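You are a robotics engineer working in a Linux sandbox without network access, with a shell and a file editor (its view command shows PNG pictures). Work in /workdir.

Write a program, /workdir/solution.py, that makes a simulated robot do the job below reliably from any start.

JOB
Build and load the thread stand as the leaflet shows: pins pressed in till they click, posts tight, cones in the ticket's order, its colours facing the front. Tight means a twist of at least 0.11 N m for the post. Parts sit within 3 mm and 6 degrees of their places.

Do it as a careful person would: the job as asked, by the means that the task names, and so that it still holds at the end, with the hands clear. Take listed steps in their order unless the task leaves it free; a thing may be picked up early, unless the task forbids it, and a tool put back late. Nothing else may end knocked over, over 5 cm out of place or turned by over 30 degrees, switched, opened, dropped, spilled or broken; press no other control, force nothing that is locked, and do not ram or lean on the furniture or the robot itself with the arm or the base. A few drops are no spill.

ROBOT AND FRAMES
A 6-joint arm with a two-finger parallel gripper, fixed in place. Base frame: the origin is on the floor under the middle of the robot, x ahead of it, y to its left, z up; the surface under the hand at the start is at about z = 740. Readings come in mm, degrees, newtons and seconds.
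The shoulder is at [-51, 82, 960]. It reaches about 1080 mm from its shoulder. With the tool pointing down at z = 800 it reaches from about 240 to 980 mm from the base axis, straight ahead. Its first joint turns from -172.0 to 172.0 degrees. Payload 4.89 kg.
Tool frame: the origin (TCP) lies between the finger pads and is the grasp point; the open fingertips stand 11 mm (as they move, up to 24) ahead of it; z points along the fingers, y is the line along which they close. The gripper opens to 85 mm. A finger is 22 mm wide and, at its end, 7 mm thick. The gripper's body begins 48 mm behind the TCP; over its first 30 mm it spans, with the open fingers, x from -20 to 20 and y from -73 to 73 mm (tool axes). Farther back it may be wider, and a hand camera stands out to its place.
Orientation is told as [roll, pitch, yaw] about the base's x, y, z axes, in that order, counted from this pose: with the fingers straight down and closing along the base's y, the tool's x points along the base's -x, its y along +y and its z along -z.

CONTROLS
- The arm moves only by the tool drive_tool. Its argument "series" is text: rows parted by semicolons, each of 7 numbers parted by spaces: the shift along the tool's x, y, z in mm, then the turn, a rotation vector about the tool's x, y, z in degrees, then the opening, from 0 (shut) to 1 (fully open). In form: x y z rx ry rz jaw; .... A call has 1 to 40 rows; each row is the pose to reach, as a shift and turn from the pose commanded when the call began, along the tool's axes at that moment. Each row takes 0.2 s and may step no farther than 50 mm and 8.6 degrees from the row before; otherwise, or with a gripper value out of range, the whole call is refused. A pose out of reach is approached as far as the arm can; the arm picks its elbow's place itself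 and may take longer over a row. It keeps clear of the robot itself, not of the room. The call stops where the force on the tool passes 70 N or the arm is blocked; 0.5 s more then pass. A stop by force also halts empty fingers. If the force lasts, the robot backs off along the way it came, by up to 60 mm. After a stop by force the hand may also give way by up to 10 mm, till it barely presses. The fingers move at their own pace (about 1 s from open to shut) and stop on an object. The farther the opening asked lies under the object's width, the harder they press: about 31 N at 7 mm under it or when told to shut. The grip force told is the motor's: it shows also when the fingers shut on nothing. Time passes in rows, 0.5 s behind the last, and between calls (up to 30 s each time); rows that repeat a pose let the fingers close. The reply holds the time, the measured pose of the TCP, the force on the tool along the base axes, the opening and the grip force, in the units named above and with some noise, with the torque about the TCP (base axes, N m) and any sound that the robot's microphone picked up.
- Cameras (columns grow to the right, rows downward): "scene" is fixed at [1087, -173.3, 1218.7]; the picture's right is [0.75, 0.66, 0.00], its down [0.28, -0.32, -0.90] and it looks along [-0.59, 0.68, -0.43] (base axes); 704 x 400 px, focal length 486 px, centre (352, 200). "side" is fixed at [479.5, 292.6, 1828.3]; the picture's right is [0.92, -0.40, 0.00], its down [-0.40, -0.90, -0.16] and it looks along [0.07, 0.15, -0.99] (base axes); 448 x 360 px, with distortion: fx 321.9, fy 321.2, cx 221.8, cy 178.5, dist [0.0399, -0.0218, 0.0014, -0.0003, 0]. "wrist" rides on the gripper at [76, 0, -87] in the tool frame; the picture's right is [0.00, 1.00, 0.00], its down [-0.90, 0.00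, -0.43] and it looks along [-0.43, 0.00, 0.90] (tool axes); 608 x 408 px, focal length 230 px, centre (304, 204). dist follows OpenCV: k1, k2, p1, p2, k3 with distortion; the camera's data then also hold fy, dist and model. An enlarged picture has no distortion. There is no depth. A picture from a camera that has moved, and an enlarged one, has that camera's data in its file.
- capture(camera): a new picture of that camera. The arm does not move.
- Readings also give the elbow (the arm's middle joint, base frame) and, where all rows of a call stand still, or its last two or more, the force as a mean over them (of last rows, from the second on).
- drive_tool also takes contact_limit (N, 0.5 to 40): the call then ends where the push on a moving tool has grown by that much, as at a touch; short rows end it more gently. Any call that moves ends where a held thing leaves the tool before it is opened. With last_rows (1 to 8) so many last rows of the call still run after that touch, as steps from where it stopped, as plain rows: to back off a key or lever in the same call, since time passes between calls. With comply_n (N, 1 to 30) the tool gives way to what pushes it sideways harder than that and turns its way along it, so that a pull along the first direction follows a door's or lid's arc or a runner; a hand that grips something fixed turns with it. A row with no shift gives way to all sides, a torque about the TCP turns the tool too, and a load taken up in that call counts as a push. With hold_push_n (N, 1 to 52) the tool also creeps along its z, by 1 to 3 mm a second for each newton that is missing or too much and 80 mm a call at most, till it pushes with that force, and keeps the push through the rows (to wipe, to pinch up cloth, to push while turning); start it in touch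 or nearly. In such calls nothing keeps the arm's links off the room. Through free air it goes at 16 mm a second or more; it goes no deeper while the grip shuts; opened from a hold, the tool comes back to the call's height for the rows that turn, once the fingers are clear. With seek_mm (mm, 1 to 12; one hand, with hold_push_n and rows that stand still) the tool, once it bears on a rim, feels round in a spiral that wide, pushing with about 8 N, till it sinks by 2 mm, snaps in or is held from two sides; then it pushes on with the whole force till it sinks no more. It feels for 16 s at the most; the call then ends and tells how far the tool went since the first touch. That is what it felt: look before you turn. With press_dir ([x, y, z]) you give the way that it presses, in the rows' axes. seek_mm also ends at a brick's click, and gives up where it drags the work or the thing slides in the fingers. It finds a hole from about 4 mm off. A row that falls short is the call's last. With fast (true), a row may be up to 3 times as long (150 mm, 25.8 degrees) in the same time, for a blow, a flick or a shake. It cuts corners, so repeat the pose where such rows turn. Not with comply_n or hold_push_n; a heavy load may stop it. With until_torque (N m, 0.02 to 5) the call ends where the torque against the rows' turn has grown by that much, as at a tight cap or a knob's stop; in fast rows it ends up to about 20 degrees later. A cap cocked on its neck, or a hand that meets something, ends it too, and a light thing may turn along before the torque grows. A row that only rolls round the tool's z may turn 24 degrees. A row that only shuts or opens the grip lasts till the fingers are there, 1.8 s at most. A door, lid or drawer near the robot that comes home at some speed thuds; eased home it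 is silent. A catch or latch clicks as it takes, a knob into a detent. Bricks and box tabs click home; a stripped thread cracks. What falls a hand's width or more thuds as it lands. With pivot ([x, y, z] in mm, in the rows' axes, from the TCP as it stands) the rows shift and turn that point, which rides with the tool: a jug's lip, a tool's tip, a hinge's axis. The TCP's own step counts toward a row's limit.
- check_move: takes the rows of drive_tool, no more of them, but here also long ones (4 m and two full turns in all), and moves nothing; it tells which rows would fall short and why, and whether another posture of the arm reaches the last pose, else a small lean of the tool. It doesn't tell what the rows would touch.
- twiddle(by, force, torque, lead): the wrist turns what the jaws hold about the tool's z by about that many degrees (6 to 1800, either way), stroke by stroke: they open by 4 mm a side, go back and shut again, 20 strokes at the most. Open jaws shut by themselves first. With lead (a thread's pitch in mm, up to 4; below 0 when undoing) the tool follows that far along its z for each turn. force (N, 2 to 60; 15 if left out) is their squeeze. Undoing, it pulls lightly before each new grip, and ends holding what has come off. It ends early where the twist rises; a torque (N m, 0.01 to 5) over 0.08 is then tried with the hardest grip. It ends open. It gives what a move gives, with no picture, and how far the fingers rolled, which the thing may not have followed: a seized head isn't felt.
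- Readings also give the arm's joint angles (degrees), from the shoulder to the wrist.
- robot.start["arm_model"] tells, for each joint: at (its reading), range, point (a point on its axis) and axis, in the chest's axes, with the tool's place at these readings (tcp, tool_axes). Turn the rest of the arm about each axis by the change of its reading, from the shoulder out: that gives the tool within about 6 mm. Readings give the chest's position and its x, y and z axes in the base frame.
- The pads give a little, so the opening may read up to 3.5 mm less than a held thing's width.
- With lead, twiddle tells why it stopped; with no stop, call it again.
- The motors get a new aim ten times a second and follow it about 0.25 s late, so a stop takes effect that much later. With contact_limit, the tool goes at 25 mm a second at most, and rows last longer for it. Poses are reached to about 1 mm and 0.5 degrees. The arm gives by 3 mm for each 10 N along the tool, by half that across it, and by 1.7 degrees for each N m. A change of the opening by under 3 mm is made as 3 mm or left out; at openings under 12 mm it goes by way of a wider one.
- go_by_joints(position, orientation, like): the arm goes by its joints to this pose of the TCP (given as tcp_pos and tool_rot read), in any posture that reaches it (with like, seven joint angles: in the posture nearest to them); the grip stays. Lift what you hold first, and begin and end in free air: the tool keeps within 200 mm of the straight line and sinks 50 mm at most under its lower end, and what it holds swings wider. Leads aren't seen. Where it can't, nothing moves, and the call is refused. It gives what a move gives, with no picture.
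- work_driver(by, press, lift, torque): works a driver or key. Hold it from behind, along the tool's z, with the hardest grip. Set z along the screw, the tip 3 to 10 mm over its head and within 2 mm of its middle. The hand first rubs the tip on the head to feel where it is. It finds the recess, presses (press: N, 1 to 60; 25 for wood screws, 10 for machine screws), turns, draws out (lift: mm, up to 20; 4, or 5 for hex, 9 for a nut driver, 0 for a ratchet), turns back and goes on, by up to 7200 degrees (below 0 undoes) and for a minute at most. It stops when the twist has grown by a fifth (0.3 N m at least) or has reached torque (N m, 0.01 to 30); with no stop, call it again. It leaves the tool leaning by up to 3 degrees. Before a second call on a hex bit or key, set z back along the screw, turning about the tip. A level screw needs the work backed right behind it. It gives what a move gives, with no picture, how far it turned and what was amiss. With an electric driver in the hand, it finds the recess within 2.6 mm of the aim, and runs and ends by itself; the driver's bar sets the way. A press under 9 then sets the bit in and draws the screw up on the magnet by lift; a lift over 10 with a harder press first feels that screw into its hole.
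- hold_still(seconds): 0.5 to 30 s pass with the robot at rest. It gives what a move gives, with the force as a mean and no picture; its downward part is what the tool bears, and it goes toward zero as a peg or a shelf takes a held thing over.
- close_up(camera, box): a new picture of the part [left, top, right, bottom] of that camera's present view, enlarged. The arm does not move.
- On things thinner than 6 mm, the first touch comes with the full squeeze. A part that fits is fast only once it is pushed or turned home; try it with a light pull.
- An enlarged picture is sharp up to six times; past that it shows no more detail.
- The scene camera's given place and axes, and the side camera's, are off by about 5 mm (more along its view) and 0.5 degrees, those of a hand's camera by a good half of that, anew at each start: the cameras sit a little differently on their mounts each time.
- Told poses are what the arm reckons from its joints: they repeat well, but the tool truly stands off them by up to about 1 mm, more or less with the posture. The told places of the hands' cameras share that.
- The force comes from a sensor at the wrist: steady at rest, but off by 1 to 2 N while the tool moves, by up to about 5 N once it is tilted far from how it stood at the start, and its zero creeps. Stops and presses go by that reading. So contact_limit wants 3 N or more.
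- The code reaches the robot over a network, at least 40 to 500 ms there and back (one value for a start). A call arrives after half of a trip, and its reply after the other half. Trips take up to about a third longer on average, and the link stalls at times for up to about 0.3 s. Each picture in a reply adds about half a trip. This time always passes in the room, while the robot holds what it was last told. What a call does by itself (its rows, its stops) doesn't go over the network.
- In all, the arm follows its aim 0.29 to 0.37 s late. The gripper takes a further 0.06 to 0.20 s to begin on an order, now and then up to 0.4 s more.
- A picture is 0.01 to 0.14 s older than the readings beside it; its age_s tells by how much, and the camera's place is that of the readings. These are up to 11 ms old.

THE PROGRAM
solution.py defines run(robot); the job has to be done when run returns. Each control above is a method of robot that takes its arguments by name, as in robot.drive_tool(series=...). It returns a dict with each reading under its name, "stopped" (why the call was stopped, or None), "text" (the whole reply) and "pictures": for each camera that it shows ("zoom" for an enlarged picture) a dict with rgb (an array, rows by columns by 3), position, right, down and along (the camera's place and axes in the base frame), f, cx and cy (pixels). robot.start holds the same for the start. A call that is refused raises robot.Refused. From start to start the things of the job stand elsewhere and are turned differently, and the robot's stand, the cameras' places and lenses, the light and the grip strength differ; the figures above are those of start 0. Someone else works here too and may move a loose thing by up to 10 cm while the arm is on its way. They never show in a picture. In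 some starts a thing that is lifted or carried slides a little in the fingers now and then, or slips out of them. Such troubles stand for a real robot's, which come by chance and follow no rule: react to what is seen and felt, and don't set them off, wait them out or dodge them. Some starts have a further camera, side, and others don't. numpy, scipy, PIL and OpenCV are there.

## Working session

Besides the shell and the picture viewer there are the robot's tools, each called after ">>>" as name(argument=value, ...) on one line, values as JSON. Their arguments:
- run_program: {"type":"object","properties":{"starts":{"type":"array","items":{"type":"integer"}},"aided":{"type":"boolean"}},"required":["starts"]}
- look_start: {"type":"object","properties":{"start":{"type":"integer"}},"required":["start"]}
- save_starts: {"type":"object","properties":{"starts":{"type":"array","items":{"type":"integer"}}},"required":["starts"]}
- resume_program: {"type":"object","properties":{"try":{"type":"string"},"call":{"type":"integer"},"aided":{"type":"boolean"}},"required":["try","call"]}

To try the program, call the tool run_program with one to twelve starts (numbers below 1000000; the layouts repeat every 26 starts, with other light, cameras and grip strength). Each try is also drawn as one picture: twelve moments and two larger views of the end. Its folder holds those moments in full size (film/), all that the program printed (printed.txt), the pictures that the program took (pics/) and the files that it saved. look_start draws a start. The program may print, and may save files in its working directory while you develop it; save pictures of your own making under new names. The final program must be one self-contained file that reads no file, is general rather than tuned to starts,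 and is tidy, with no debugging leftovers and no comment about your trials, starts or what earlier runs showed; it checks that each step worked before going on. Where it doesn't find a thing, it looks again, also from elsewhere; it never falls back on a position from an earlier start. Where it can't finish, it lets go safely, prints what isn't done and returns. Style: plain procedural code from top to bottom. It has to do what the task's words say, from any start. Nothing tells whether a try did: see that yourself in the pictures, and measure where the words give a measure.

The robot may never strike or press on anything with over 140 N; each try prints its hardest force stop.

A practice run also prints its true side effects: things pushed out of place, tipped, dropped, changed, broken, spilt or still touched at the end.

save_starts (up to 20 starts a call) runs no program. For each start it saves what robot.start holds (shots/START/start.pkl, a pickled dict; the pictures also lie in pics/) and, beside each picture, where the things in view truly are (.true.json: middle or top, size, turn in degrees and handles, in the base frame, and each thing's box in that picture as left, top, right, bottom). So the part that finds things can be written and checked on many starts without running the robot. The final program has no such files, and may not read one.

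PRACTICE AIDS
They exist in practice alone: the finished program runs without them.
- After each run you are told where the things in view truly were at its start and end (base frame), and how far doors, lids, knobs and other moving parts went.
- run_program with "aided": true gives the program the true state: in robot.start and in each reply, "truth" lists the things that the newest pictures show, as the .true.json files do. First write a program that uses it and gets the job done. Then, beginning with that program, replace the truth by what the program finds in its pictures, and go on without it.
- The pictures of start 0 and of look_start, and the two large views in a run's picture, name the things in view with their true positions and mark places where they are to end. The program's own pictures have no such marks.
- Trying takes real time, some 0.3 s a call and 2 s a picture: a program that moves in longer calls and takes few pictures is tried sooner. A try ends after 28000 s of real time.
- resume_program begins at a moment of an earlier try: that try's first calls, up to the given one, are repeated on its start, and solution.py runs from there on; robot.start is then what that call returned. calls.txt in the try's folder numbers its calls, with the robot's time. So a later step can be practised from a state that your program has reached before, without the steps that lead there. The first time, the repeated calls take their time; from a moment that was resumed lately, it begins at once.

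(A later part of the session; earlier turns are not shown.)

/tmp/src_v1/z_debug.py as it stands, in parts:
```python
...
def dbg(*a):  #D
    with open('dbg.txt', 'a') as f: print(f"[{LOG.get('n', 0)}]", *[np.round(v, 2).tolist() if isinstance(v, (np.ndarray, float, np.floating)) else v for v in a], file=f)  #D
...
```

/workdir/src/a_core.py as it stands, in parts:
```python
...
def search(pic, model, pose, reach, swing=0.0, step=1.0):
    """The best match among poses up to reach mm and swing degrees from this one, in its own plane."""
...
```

View /workdir/start0/pics/000_scene.png

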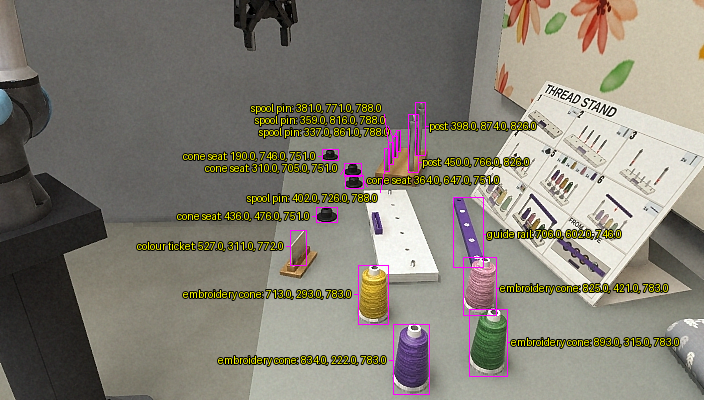

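```bash
cd /workdir && ls runs && ls runs/015_start* | head -40 && cat runs/015_start5/dbg.txt 2>/dev/null | head -150
```

```text
002_start0
004_start0
005_start0
006_start0
007_start0
008_start0
009_start0
010_start0
011_start0
011_start1
011_start10
011_start12
011_start14
011_start15
011_start2
011_start3
011_start4
011_start5
011_start7
011_start9
012_start0
013_start0
014_start0
014_start1
015_start10
015_start11
015_start12
015_start13
015_start2
015_start3
015_start4
015_start5
015_start6
015_start7
015_start8
015_start9
016_start26
016_start27
016_start28
016_start29
016_start30
016_start31
016_start32
016_start33
runs/015_start10:
calls.txt
dbg.txt
film
film.png
log.pkl
pics
printed.txt
solution.py

runs/015_start11:
calls.txt
dbg.txt
film
film.png
log.pkl
pics
printed.txt
solution.py

runs/015_start12:
calls.txt
dbg.txt
film
film.png
log.pkl
pics
printed.txt
solution.py

runs/015_start13:
calls.txt
dbg.txt
film
film.png
log.pkl
pics
printed.txt
solution.py

[38] calib 30 [1.73, 0.87, -3.23, -0.27, 0.06, 0.07, -0.42, 0.02, -0.23] 0.21
[38] base [593.82, 382.72] -44.96 base[0, 0]0.80 leaflet[-48, 221]0.83 holder[-350, 47]0.79 stand[118, -143]0.73 rail[60, 139]0.91 seat[-207, 134]1.00 seat[-396, 185]1.00 seat[-324, -183]1.00 seat[-439, -147]1.00 cone[340, 85]1.00 cone[213, -183]1.00 cone[228, -48]0.99 cone[244, 34]0.98
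[41] grasp pin [18.67, 375.04, 0.0, 12.71, 12.0]
[44] locate pin 0.86 [0.47, 0.61] err[-0.5, 1.2, 0.5] tilt 0.0/0
[47] width 12.0 37.9 [-0.3, -0.3, 0.2]
[49] held pin 0.27 [-2.81, 1.91, -0.14, -0.31, 0.0, -2.36] err[-0.1, 0.4, 0.3] tilt 0.5/0
[49] place pin 12.0 0.16
[52] base 0.71 [0.6, -0.12, 0.03]
[53] held pin 0.36 [0.04, 0.37, 0.02, -0.47, -0.0, 0.67] err[0.4, 1.0, 0.1] tilt 0.1/1
[54]     drive_tool stopped in row 10..as far along as the tool got [] [659.3, 316.6, 810.9] [0.3, 0.2, -0.8] 12.0
[54] touch 5.3 [0.32, -0.28]
[55]     drive_tool None..None ['heard: snap'] [659.7, 316.7, 805.5] [-4.4, -3.9, 26.4] 12.0
[55] pushed -0.1 [-4.4, -3.9, 26.4] ['heard: snap']
[60] grasp pin [18.67, 75.04, 0.0, 12.71, 12.0]
[63] locate pin 0.97 [0.52, 0.93] err[0.0, 1.2, 0.5] tilt 0.0/0
[66] width 12.0 38.1 [0.0, -0.2, 0.3]
[68] held pin -0.17 [0.03, -0.16, -0.17, -0.3, 0.0, -1.03] err[0.1, 1.2, -0.6] tilt 0.0/0
[68] place pin 12.0 0.06
[72] base 0.78 [0.35, 0.03, 0.16]
[73] held pin 0.41 [-0.01, 0.46, -0.12, -0.23, 0.0, -0.26] err[0.3, 1.4, -0.1] tilt 0.0/0
[74]     drive_tool stopped in row 11..as far along as the tool got [] [616.3, 360.8, 810.0] [0.5, 0.5, -1.2] 12.0
[74] touch 4.0 [-0.38, -0.4]
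[75]     drive_tool None..None ['heard: snap'] [616.4, 360.8, 805.9] [-4.1, -1.5, 27.4] 12.0
[75] pushed -0.1 [-4.1, -1.5, 27.4] ['heard: snap']
[80] grasp pin [18.67, 375.04, 0.0, 12.71, 12.0]
[83] locate pin 0.89 [0.28, 0.19] err[-0.2, 1.1, 0.5] tilt 0.0/0
[86] width 12.0 37.3 [0.4, -0.7, 0.2]
[88] held pin 0.38 [-2.28, 0.38, -0.41, -0.05, 0.0, -2.04] err[-0.0, 0.2, 0.2] tilt 0.5/0
[88] place pin 12.0 -0.24
[92] base 0.75 [-0.53, 0.37, -0.09]
[93] held pin 0.48 [-1.79, 0.56, -0.04, -0.55, 0.0, -0.67] err[-0.4, 0.6, -0.4] tilt 0.4/1
[94]     drive_tool stopped in row 10..as far along as the tool got [] [571.8, 404.2, 812.7] [0.9, -0.5, -2.5] 12.0
[94] touch 6.4 [0.65, -0.02]
[95]     drive_tool None..None ['heard: snap'] [572.2, 404.5, 805.9] [-6.6, -4.0, 26.2] 12.0
[95] pushed -0.4 [-6.6, -4.0, 26.2] ['heard: snap']
[100] grasp pin [18.67, 75.04, 0.0, 12.92, 12.0]
[103] locate pin 0.97 [0.45, 0.44] err[-0.7, 0.7, 0.5] tilt 0.0/0
[106] width 12.0 37.9 [-0.2, -0.3, 0.5]
[108] held pin -0.1 [-0.24, -0.26, -0.05, -0.04, 0.0, -0.88] err[0.1, 0.7, -0.3] tilt 0.0/0
[108] place pin 12.0 -0.14
[111] base 0.71 [-0.73, 0.27, -0.01]
[112] held pin 0.45 [-0.31, 0.12, -0.57, -0.02, 0.0, -0.23] err[0.8, 0.7, -0.2] tilt 0.4/0
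[113]     drive_tool stopped in row 10..as far along as the tool got [] [528.8, 448.6, 811.5] [0.2, -0.1, -1.3] 12.0
[113] touch 4.9 [-0.43, -0.55]
[114]     drive_tool None..None ['heard: snap'] [529.0, 448.9, 806.3] [-4.0, -2.6, 27.8] 12.0
[114] pushed -0.3 [-4.0, -2.6, 27.8] ['heard: snap']
[119] grasp post [19.0, 45.04, 0.0, 59.89, 12.0]
[122] locate post 0.73 [0.56, 0.15] err[0.4, 1.5, 0.5] tilt 0.0/0
[125] width 21.6 37.3 [0.1, -0.4, 0.0]
[127] held post 0.85 [-0.28, 0.22, -0.53, 0.28, 0.0, -0.26] err[0.5, 0.5, 0.6] tilt 0.5/1
[127] place post 12.0 -0.04
[131] base 0.89 [0.08, -0.3, 0.14]
[132] held post 0.9 [-0.43, 0.56, -0.5, 0.15, 0.0, -0.3] err[0.1, 1.5, -0.1] tilt 0.1/0
[133]     drive_tool stopped in row 19..as far along as the tool got [] [699.3, 278.3, 909.5] [0.3, -0.6, -2.3] 21.6
[133] touch 0.3 [-0.12, -0.42]
[135]     twiddle the twist at the ..rose to the torque asked for [] [698.1, 277.9, 904.7] [0.3, -0.6, 0.1] 32.0
[135] screwed ['fingers rolled: 305.0', 'strokes: 4', 'stopped: the twist at the wrist rose to the torque asked for']
[140] grasp post [19.0, 45.04, 0.0, 133.17, 12.0]
[143] locate post 0.73 [0.31, 0.02] err[-0.5, 1.7, 0.5] tilt 0.0/0
[146] width 21.6 37.6 [-0.4, 0.0, -0.2]
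[148] held post 0.93 [-0.02, 0.09, -0.97, 0.36, -0.0, -0.08] err[-0.1, 0.8, 0.6] tilt 0.0/0
[148] place post 12.0 -0.14
[151] base 0.85 [-0.39, -0.22, 0.02]
[152] held post 0.79 [1.2, -9.08, -0.89, 0.32, 0.0, 0.68] err[-0.1, 0.9, 0.3] tilt 0.2/0
[153]     drive_tool stopped in row 18..as far along as the tool got [] [489.3, 486.9, 909.4] [-0.1, -1.1, -2.3] 21.6
[153] touch 0.4 [0.02, -0.68]
[155]     twiddle the twist at the ..rose to the torque asked for [] [488.4, 486.4, 905.5] [-0.1, -0.3, -0.4] 32.0
[155] screwed ['fingers rolled: 367.0', 'strokes: 5', 'stopped: the twist at the wrist rose to the torque asked for']
[160] grasp seat [15.5, 45.04, 0.0, 14.98, 4.5]
[163] locate seat 0.94 [0.04, 0.4] err[-0.5, 1.5, 0.0] tilt 0.0/0
[166] width 24.4 38.2 [-0.4, -0.5, 0.1]
[168] held seat 0.66 [-2.46, 3.0, -0.39, -0.13, 0.0, -2.4] err[0.5, 0.4, -0.5] tilt 0.4/0
[168] place seat 4.78 -29.94
[172] base 0.75 [-0.51, -0.43, 0.08]
[173] held seat 0.67 [0.05, -0.45, -0.6, -0.18, 0.0, 0.45] err[0.7, 0.2, 0.4] tilt 0.1/0
[174]     drive_tool stopped in row 24..as far along as the tool got [] [528.3, 447.9, 790.0] [0.3, -0.3, 0.6] 24.4
[174] touch 0.1 [-0.02, -0.54] [0.3, -0.3, 0.6]
[179] grasp seat [16.43, 45.04, 0.0, 14.98, 5.43]
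[182] locate seat 0.94 [0.36, 0.74] err[0.2, 0.9, 0.0] tilt 0.0/0
[185] width 24.8 37.8 [0.2, -0.3, 0.0]
[187] held seat 0.66 [-2.53, 3.98, -0.91, 0.14, 0.0, -3.08] err[0.6, 1.0, 0.3] tilt 0.0/0
[187] place seat 4.92 -0.14
[191] base 0.78 [-0.26, -0.1, -0.08]
[192] held seat 0.67 [-2.03, 2.96, -0.43, 0.19, 0.0, -2.24] err[0.2, 1.2, 0.6] tilt 0.1/0
[193]     drive_tool stopped in row 24..as far along as the tool got [] [572.4, 404.9, 789.3] [-0.1, -0.3, 0.0] 24.8
[193] touch 0.3 [-0.13, -0.17] [-0.1, -0.3, 0.0]
[198] grasp seat [16.43, 45.04, 0.0, 14.98, 5.43]
[201] locate seat 0.94 [0.33, 0.71] err[0.0, 1.1, 0.0] tilt 0.0/0
[204] width 24.8 38.1 [0.4, -0.9, 0.2]
[206] held seat 0.67 [-2.6, 3.14, -0.38, 0.01, -0.0, -2.11] err[0.5, 0.3, 0.5] tilt 0.0/0
[206] place seat 5.18 -0.14
[210] base 0.79 [0.01, -0.31, 0.2]
[211] held seat 0.66 [-3.14, 3.55, -0.32, -0.12, 0.0, -2.44] err[0.1, 0.8, 0.0] tilt 0.2/0
[212]     drive_tool stopped in row 24..as far along as the tool got [] [616.1, 361.1, 789.7] [0.8, -0.7, 0.4] 24.8
[212] touch 0.4 [-0.14, 0.01] [0.8, -0.7, 0.4]
[217] grasp seat [15.5, 45.04, 0.0, 14.98, 4.5]
[220] locate seat 0.9 [0.32, 0.15] err[-0.0, 1.3, 0.0] tilt 0.0/0
[223] width 24.8 38.0 [0.1, -0.7, 0.3]
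[225] held seat 0.66 [-2.68, 3.92, -0.48, 0.35, -0.0, -2.75] err[-0.1, 0.3, 0.0] tilt 0.0/0
[225] place seat 4.5 -30.24
[229] base 0.66 [0.49, -0.2, -0.1]
[230] held seat 0.6 [0.01, -0.17, -0.56, -0.15, -0.0, 0.66] err[0.2, 0.8, 0.0] tilt 0.1/0
[231]     drive_tool stopped in row 24..as far along as the tool got [] [659.4, 316.8, 789.3] [0.6, -0.3, 0.0] 24.8
[231] touch 0.1 [0.26, -0.14] [0.6, -0.3, 0.0]
[239] ticket [[-0.7300000190734863, -0.9900000095367432, -0.4399999976158142], [-0.10000000149011612, -0.38999998569488525, -0.28999999165534973], [-0.11999999731779099, -0.3100000023841858, -1.2599999904632568], [-1.0099999904632568, -0.6299999952316284, -1.0399999618530273]]
[239] costs [0.38999998569488525, 1.059999942779541, 0.6499999761581421, 0.7900000214576721]
[242] costs [0.3499999940395355, 1.0700000524520874, 0.7799999713897705, 0.6499999761581421]
[242] grasp cone [19.0, 45.04, 0.0, 40.26, 11.0]
[245] locate cone 0.79 [0.27, 0.51] err[-0.2, 1.1, -0.5] tilt 0.0/0
[248] width 38.4 37.9 [0.1, -0.7, 0.8]
[250] held cone 0.83 [-2.75, 2.9, -0.96, 0.15, 0.0, 0.16] err[0.8, 0.9, 0.0] tilt 0.4/0
[250] place cone 11.0 -59.94
[254] base 0.63 [-0.5, 0.04, 0.28]
[255] held cone 0.61 [-2.01, 2.08, -0.92, 0.44, 0.0, 0.27] err[0.9, -0.5, -0.2] tilt 0.3/0
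[256]     drive_tool stopped in row 23..as far along as the tool got [] [528.9, 448.3, 837.3] [0.6, -0.3, 0.7] 38.4
[256] touch -0.2 [-0.77, -0.28] [0.6, -0.3, 0.7]
[258] costs [0.5899999737739563, 0.3700000047683716, 0.38999998569488525]
[261] costs [0.699999988079071, 0.3799999952316284, 0.3199999928474426]
[261] grasp cone [19.0, 45.04, 0.0, 27.38, 11.25]
[264] locate cone 0.79 [0.19, 0.79] err[0.2, 1.8, -0.5] tilt 0.0/0
[267] width 38.4 37.9 [0.4, -0.7, 0.8]
[269] held cone 0.47 [-1.35, 1.36, -0.63, 0.98, -0.0, -0.37] err[1.2, 0.5, 0.2] tilt 0.0/0
[269] place cone 11.25 -44.94
[273] base 0.67 [-0.65, 0.02, 0.12]
[274] held cone 0.42 [-1.72, 1.81, -0.38, 1.35, 0.0, -0.04] err[0.3, 0.9, -0.3] tilt 0.2/0
[275]     drive_tool stopped in row 24..as far along as the tool got [] [573.0, 404.5, 837.5] [-0.1, -0.6, 0.7] 38.4
[275] touch 0.1 [-0.79, -0.25] [-0.1, -0.6, 0.7]
[277] costs [0.38999998569488525, 0.8299999833106995]
[280] costs [0.38999998569488525, 0.8299999833106995]
[280] grasp cone [19.0, 45.04, 0.0, 30.01, 11.25]
[283] locate cone 0.86 [0.04, 0.4] err[0.3, 0.9, -0.5] tilt 0.0/0
[286] width 38.0 37.8 [0.0, -0.7, 0.3]
[288] held cone 0.68 [-1.97, 1.21, -0.3, 0.58, 0.0, 0.9] err[0.1, 1.0, 0.1] tilt 0.4/0
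[288] place cone 11.26 44.66
[292] base 0.72 [0.18, -0.31, 0.21]
[293] held cone 0.82 [-3.12, 2.7, -0.36, 0.47, -0.0, -0.03] err[0.7, 0.7, -0.2] tilt 0.2/0
[294]     drive_tool stopped in row 24..as far along as the tool got [] [616.4, 360.6, 837.0] [0.4, -0.5, 0.5] 38.0
[294] touch 0.3 [0.09, -0.9] [0.4, -0.5, 0.5]
[296] costs [0.47999998927116394]
[299] costs [0.4399999976158142]
[299] grasp cone [19.0, 45.04, 0.0, 60.2, 11.0]
[302] locate cone 0.83 [1.4, 1.19] err[-0.3, 1.3, -0.5] tilt 0.0/0
[305] width 38.4 37.9 [0.4, -1.1, 0.4]
[307] held cone 0.71 [-2.83, 2.43, -0.23, -0.27, -0.0, 0.16] err[0.5, 0.6, 0.1] tilt 0.7/1
[307] place cone 11.0 60.26
[311] base 0.62 [0.42, -0.17, 0.06]
[312] held cone 0.86 [-2.97, 2.63, 0.3, -0.25, -0.0, 0.24] err[-0.4, 0.6, 0.1] tilt 0.1/0
[313]     drive_tool stopped in row 23..as far along as the tool got [] [660.3, 317.4, 836.9] [0.4, -1.5, 0.8] 38.4
[313] touch 0.1 [-0.24, -0.38] [0.4, -1.5, 0.8]
[318] grasp rail [17.64, 316.84, 0.0, 10.62, 10.5]
```

```bash
cd /workdir && python3 - <<'E'
import re,glob
for f in sorted(glob.glob('runs/01[45]_start*/dbg.txt')):
    for l in open(f):
        m=re.search(r'held (\w+) .*err\[(.*?)\] tilt (.*)',l)
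        if m:
            e=[float(x) for x in m.group(2).split(',')]
            t=m.group(3).split('/')
            if max(abs(e[0]),abs(e[1]))>2.2 or abs(e[2])>1.5 or abs(float(t[0])-float(t[1]))>1.5: print(f[5:17],l.split()[0],m.group(1),e,m.group(3))
E
grep -h "ticket" runs/015_start{5,6,12}/dbg.txt runs/014_start0/dbg.txt | cut -c1-220; grep -h "touch" runs/015*/dbg.txt | awk '{print $3}' | sort -n | tr '\n' ' '
```

```text
015_start10/ [255] cone [0.0, -0.2, 2.1] 0.1/0
015_start12/ [131] post [-0.3, -0.6, 7.2] 0.0/0
015_start12/ [136] post [-0.3, -0.7, 9.8] 0.1/0
015_start13/ [290] cone [-0.0, -0.8, 20.4] 0.0/1
015_start13/ [295] cone [-0.2, -0.2, 21.3] 0.2/1
015_start9/d [74] pin [0.2, 1.1, 2.0] 0.1/0
[239] ticket [[-0.7300000190734863, -0.9900000095367432, -0.4399999976158142], [-0.10000000149011612, -0.38999998569488525, -0.28999999165534973], [-0.11999999731779099, -0.3100000023841858, -1.2599999904632568], [-1.009
[338] grasp ticket [18.01, 134.32, 0.0, 41.06, 12.0]
[341] locate ticket 0.81 [1.12, -0.35] err[0.8, 0.2, 0.0] tilt 0.0/0
[346] held ticket 0.63 [0.6, -0.07, 0.26, -0.03, -0.07, -0.72] err[0.5, -0.1, -0.4] tilt 0.1/0
[351] held ticket 0.63 [0.67, -0.04, -0.13, -0.04, 0.03, -0.61] err[0.2, 0.5, 0.3] tilt 18.0/18
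[352] ticket 13 False [0.2, -0.14, 12.79, 15.1, -0.05, -0.09] [1.5, -1.2, 0.7]
[353] ticket 9 False [0.16, 0.2, 9.18, 12.1, 0.07, 0.0] [0.9, -0.4, -0.7]
[354] ticket 6 False [-0.27, -0.29, 5.58, 8.1, 0.08, 0.01] [0.8, -1.1, 0.3]
[355] ticket -2 True [0.31, 0.01, -0.09, 3.9, -0.1, 0.22] [-0.2, -1.7, 0.2]
[241] ticket [[-0.7400000095367432, -0.9599999785423279, -0.38999998569488525], [-0.09000000357627869, -0.36000001430511475, -0.23999999463558197], [-0.10999999940395355, -0.25999999046325684, -1.190000057220459], [-0.99
[339] grasp ticket [18.03, 132.37, 0.0, 38.87, 12.0]
[342] locate ticket 0.8 [0.81, -0.37] err[0.2, -1.4, 0.0] tilt 0.0/0
[347] held ticket 0.66 [0.34, -0.06, -0.32, 0.07, 0.08, -0.7] err[1.2, -0.6, -0.4] tilt 0.0/0
[352] held ticket 0.61 [0.75, -0.06, -0.72, 0.12, 0.09, -1.16] err[0.5, -0.6, 0.5] tilt 18.1/18
[353] ticket 13 False [-0.16, -0.06, 13.04, 15.1, 0.11, -0.19] [0.3, -1.6, -0.4]
[354] ticket 9 False [-0.05, 0.38, 9.42, 12.1, 0.13, 0.0] [1.0, -2.1, 1.1]
[355] ticket 6 False [-0.07, 0.46, 5.73, 8.3, -0.09, -0.09] [0.2, -1.6, 0.3]
[356] ticket -2 True [-0.15, 0.46, 0.04, 4.2, 0.01, -0.1] [0.5, -1.0, 0.7]
[243] ticket [[-0.7599999904632568, -1.0399999618530273, -0.47999998927116394], [-0.12999999523162842, -0.44999998807907104, -0.33000001311302185], [-0.14000000059604645, -0.3400000035762787, -1.2899999618530273], [-1.02
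[348] grasp ticket [18.23, -24.36, 0.0, 41.06, 12.0]
[351] locate ticket 0.77 [-0.91, 0.52] err[-1.4, 0.0, 0.0] tilt 0.0/0
[356] held ticket 0.56 [0.66, -0.0, 0.06, 0.07, -0.03, -0.48] err[-1.2, 0.0, 0.6] tilt 0.0/0
[361] held ticket 0.56 [0.59, -0.0, -0.04, 0.05, 0.02, -0.38] err[-0.5, 0.5, 0.7] tilt 17.9/18
[362] ticket 13 False [-0.1, -0.21, 12.83, 15.2, 0.18, -0.01] [-1.2, 0.4, -0.8]
[363] ticket 9 False [-0.44, 0.52, 9.46, 11.9, 0.08, 0.0] [-1.3, 1.3, -0.7]
[364] ticket 6 False [-0.24, 0.03, 5.51, 8.3, 0.09, 0.0] [-1.7, 1.4, 0.0]
[365] ticket -2 True [-0.53, 0.05, 0.42, 4.1, 0.1, 0.11] [-1.2, 1.6, 0.9]
[243] ticket [[-0.7400000095367432, -1.0, -0.44999998807907104], [-0.10000000149011612, -0.41999998688697815, -0.30000001192092896], [-0.10000000149011612, -0.30000001192092896, -1.2400000095367432], [-0.9700000286102295
[341] grasp ticket [18.24, 113.71, 0.0, 47.06, 12.0]
[344] locate ticket 1.0 [0.67, -0.75] err[0.0, -0.9, 0.0] tilt 0.0/0
[349] held ticket 0.66 [-0.07, -0.0, -0.52, 0.13, 0.06, 0.0] err[0.3, -1.2, -0.3] tilt 0.5/0
[354] held ticket 0.59 [-0.62, 0.03, -0.25, -0.03, 0.07, 0.88] err[1.2, -0.8, -0.4] tilt 9.0/9
[357] ticket 11 False [0.23, 0.7, 11.11, 9.0, 0.2, -0.18] [0.1, 0.6, 0.4]
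[358] ticket 6 False [-0.05, 0.14, 5.83, 6.1, -0.1, -0.16] [1.5, 0.8, 0.6]
[359] ticket -2 True [-0.01, 0.08, 0.07, 4.3, 0.01, -0.06] [1.3, 1.2, 0.6]
-0.9 -0.3 -0.2 -0.2 -0.2 -0.1 -0.1 -0.1 -0.1 -0.1 -0.0 0.0 0.0 0.0 0.0 0.0 0.0 0.1 0.1 0.1 0.1 0.1 0.1 0.1 0.1 0.1 0.1 0.1 0.1 0.1 0.1 0.1 0.2 0.2 0.2 0.2 0.2 0.2 0.3 0.3 0.3 0.3 0.3 0.3 0.3 0.3 0.3 0.4 0.4 0.4 0.5 1.1 1.1 1.2 3.0 4.0 4.2 4.7 4.7 4.8 4.8 4.9 4.9 4.9 5.0 5.0 5.1 5.1 5.3 5.3 5.3 5.4 5.4 5.4 5.5 5.5 5.6 5.7 5.7 5.7 5.7 6.4 6.4 6.5 7.3 7.4 9.3 9.4 9.7 9.9 10.0 11.1 21.1 
```

```bash
cd /workdir && grep -h "base \[" runs/015*/dbg.txt runs/016*/dbg.txt | cut -c1-330; ls runs/015_start5/film; cat runs/015_start5/printed.txt
```

```text
[38] base [594.2, 310.0] -44.99 base[0, 0]0.86 leaflet[91, 199]0.78 holder[-296, 112]0.81 stand[56, -97]0.75 rail[107, 123]0.92 seat[-10, -204]1.00 seat[-270, -177]1.00 seat[-398, -165]1.00 seat[-488, 31]1.00 cone[336, -58]1.00 cone[213, -186]1.00 cone[223, -94]0.99 cone[238, 45]0.95
[38] base [594.74, 452.34] -44.97 base[0, 0]0.92 leaflet[3, 185]0.79 holder[-348, 93]0.84 stand[122, -113]0.73 rail[17, 81]0.97 seat[-188, -143]1.00 seat[-323, -126]1.00 seat[-427, -131]1.00 seat[-526, -89]0.90 cone[221, -84]1.00 cone[322, -162]1.00 cone[344, 143]0.95 cone[244, 132]0.94
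[40] base [558.43, 416.81] -45.03 base[0, 0]0.80 leaflet[-88, 221]1.00 holder[-302, 9]0.71 stand[83, -146]0.72 rail[38, 145]0.91 seat[-19, -140]1.00 seat[-157, -180]1.00 seat[-254, -143]1.00 seat[-343, -138]1.00 cone[258, 37]1.00 cone[267, -62]1.00 cone[265, -152]1.00 cone[256, 156]0.79
[38] base [594.59, 523.36] -45.05 base[0, 0]0.96 leaflet[37, 216]0.90 holder[-339, 20]0.84 stand[61, -146]0.79 rail[11, 153]0.92 seat[166, -129]1.00 seat[-236, -116]1.00 seat[-412, -178]1.00 seat[-118, -161]1.00 cone[229, -30]1.00 cone[368, -105]1.00 cone[275, -158]1.00 cone[271, 112]0.80
[38] base [523.24, 453.52] -44.93 base[0, 0]0.88 leaflet[108, 195]0.78 holder[-338, 122]0.86 stand[133, -131]0.80 rail[-13, 96]0.92 seat[11, -138]1.00 seat[-75, -128]1.00 seat[-245, -67]1.00 seat[-381, -71]1.00 cone[360, -1]1.00 cone[347, -88]1.00 cone[222, -115]1.00 cone[227, -1]0.98
[38] base [593.87, 451.9] -45.04 base[0, 0]0.95 leaflet[61, 152]0.78 holder[-339, 16]0.81 stand[116, -158]0.76 rail[6, 84]0.99 seat[-24, -131]1.00 seat[-312, -173]1.00 seat[-240, -99]1.00 seat[-160, -159]1.00 cone[276, -71]1.00 cone[321, 34]1.00 cone[367, -125]1.00 cone[245, 83]0.93
[38] base [628.45, 487.74] -44.88 base[0, 0]0.91 leaflet[-120, 196]1.00 holder[-296, 23]0.80 stand[14, -177]0.75 rail[0, 127]0.83 seat[-429, 164]1.00 seat[-299, -156]1.00 seat[-149, -138]1.00 seat[-470, 40]1.00 cone[347, -132]1.00 cone[232, -151]1.00 cone[323, 116]0.96 cone[243, 107]0.87
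[38] base [593.82, 382.72] -44.96 base[0, 0]0.80 leaflet[-48, 221]0.83 holder[-350, 47]0.79 stand[118, -143]0.73 rail[60, 139]0.91 seat[-207, 134]1.00 seat[-396, 185]1.00 seat[-324, -183]1.00 seat[-439, -147]1.00 cone[340, 85]1.00 cone[213, -183]1.00 cone[228, -48]0.99 cone[244, 34]0.98
[38] base [629.17, 346.1] -44.93 base[0, 0]0.88 leaflet[100, 197]0.98 holder[-319, 42]0.72 stand[22, -116]0.81 rail[56, 114]0.90 seat[-82, -130]1.00 seat[-223, -122]1.00 seat[-343, -142]1.00 seat[-446, -126]1.00 cone[332, -189]1.00 cone[235, -118]1.00 cone[338, 66]0.99 cone[241, 41]0.96
[44] base [628.72, 276.04] -44.95 base[0, 0]0.83 leaflet[69, 179]0.79 holder[-318, 50]0.84 stand[90, -167]0.85 rail[11, 83]0.97 seat[-24, -134]1.00 seat[-199, -161]1.00 seat[-109, -145]1.00 seat[-420, -187]0.99 cone[375, -98]1.00 cone[266, -69]1.00 cone[197, -141]1.00 cone[228, 87]0.94
[38] base [628.84, 488.31] -45.08 base[0, 0]0.97 leaflet[-36, 231]0.93 holder[-326, 71]0.86 stand[118, -157]0.87 rail[75, 131]0.99 seat[-114, -168]1.00 seat[-297, -175]1.00 seat[-233, -73]1.00 seat[-418, -73]1.00 cone[240, -46]1.00 cone[374, 14]1.00 cone[244, -168]0.99 cone[246, 45]0.90
[38] base [629.82, 346.98] -45.05 base[0, 0]0.85 leaflet[-15, 232]0.97 holder[-301, 16]0.80 stand[42, -118]0.75 rail[40, 148]0.96 seat[-330, 163]1.00 seat[-32, -192]1.00 seat[-108, -123]1.00 seat[-489, -100]0.82 cone[254, -168]1.00 cone[141, -203]1.00 cone[307, -19]0.99 cone[258, 118]0.96
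[38] base [593.49, 522.48] -44.95 base[0, 0]0.85 leaflet[47, 234]0.97 holder[-340, 61]0.74 stand[103, -197]0.76 rail[23, 135]0.93 seat[-250, -75]1.00 seat[-330, -73]1.00 seat[-77, -144]1.00 seat[-443, -128]1.00 cone[248, -79]1.00 cone[382, -44]1.00 cone[359, 64]1.00 cone[236, 91]0.78
[40] base [558.41, 347.14] -44.99 base[0, 0]0.90 leaflet[38, 200]1.00 holder[-338, 0]0.80 stand[47, -139]0.77 rail[19, 106]0.91 seat[-43, -194]1.00 seat[-127, -114]1.00 seat[-331, -192]1.00 seat[-472, -129]0.92 cone[369, 8]1.00 cone[374, -190]1.00 cone[228, -37]0.97 cone[260, 44]0.96
[38] base [523.65, 452.9] -44.94 base[0, 0]0.87 leaflet[103, 197]0.98 holder[-337, 122]0.81 stand[132, -131]0.81 rail[-14, 96]0.95 seat[10, -138]1.00 seat[-76, -129]1.00 seat[-245, -67]1.00 seat[-382, -71]1.00 cone[227, -1]1.00 cone[360, -1]1.00 cone[347, -88]1.00 cone[222, -116]1.00
[37] base [595.0, 452.22] -45.0 base[0, 0]0.87 leaflet[57, 146]1.00 holder[-339, 17]0.74 stand[116, -158]0.80 rail[7, 84]0.95 seat[-24, -130]1.00 seat[-160, -159]1.00 seat[-312, -173]1.00 seat[-240, -99]1.00 cone[277, -72]1.00 cone[321, 33]1.00 cone[367, -125]1.00 cone[245, 82]0.88
[38] base [628.82, 488.04] -44.93 base[0, 0]0.93 leaflet[-117, 198]1.00 holder[-297, 22]0.82 stand[15, -176]0.80 rail[-1, 127]0.91 seat[-299, -156]1.00 seat[-470, 39]1.00 seat[-149, -138]1.00 seat[-429, 165]1.00 cone[347, -132]1.00 cone[232, -151]1.00 cone[322, 116]0.96 cone[242, 107]0.95
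[38] base [594.12, 381.63] -44.97 base[0, 0]0.90 leaflet[-56, 222]0.89 holder[-350, 47]0.80 stand[118, -143]0.77 rail[60, 140]0.97 seat[-207, 134]1.00 seat[-395, 185]1.00 seat[-324, -182]1.00 seat[-439, -147]0.97 cone[340, 85]1.00 cone[213, -183]1.00 cone[229, -47]0.99 cone[244, 33]0.98
[40] base [628.96, 346.24] -45.12 base[0, 0]0.89 leaflet[102, 202]0.99 holder[-320, 40]0.78 stand[22, -115]0.86 rail[56, 115]0.99 seat[-222, -122]1.00 seat[-343, -142]1.00 seat[-80, -131]1.00 seat[-446, -127]0.96 cone[338, 67]1.00 cone[333, -188]1.00 cone[236, -118]1.00 cone[240, 41]0.99
[38] base [629.75, 276.32] -45.11 base[0, 0]0.89 leaflet[73, 173]0.99 holder[-318, 49]0.80 stand[90, -167]0.84 rail[11, 83]0.92 seat[-24, -133]1.00 seat[-109, -145]1.00 seat[-199, -161]1.00 seat[-420, -188]0.99 cone[374, -98]1.00 cone[197, -141]1.00 cone[266, -68]0.99 cone[228, 87]0.96
00_0s.png
01_25s.png
02_54s.png
03_84s.png
04_114s.png
05_147s.png
06_201s.png
07_250s.png
08_461s.png
09_596s.png
10_743s.png
11_910s.png
```

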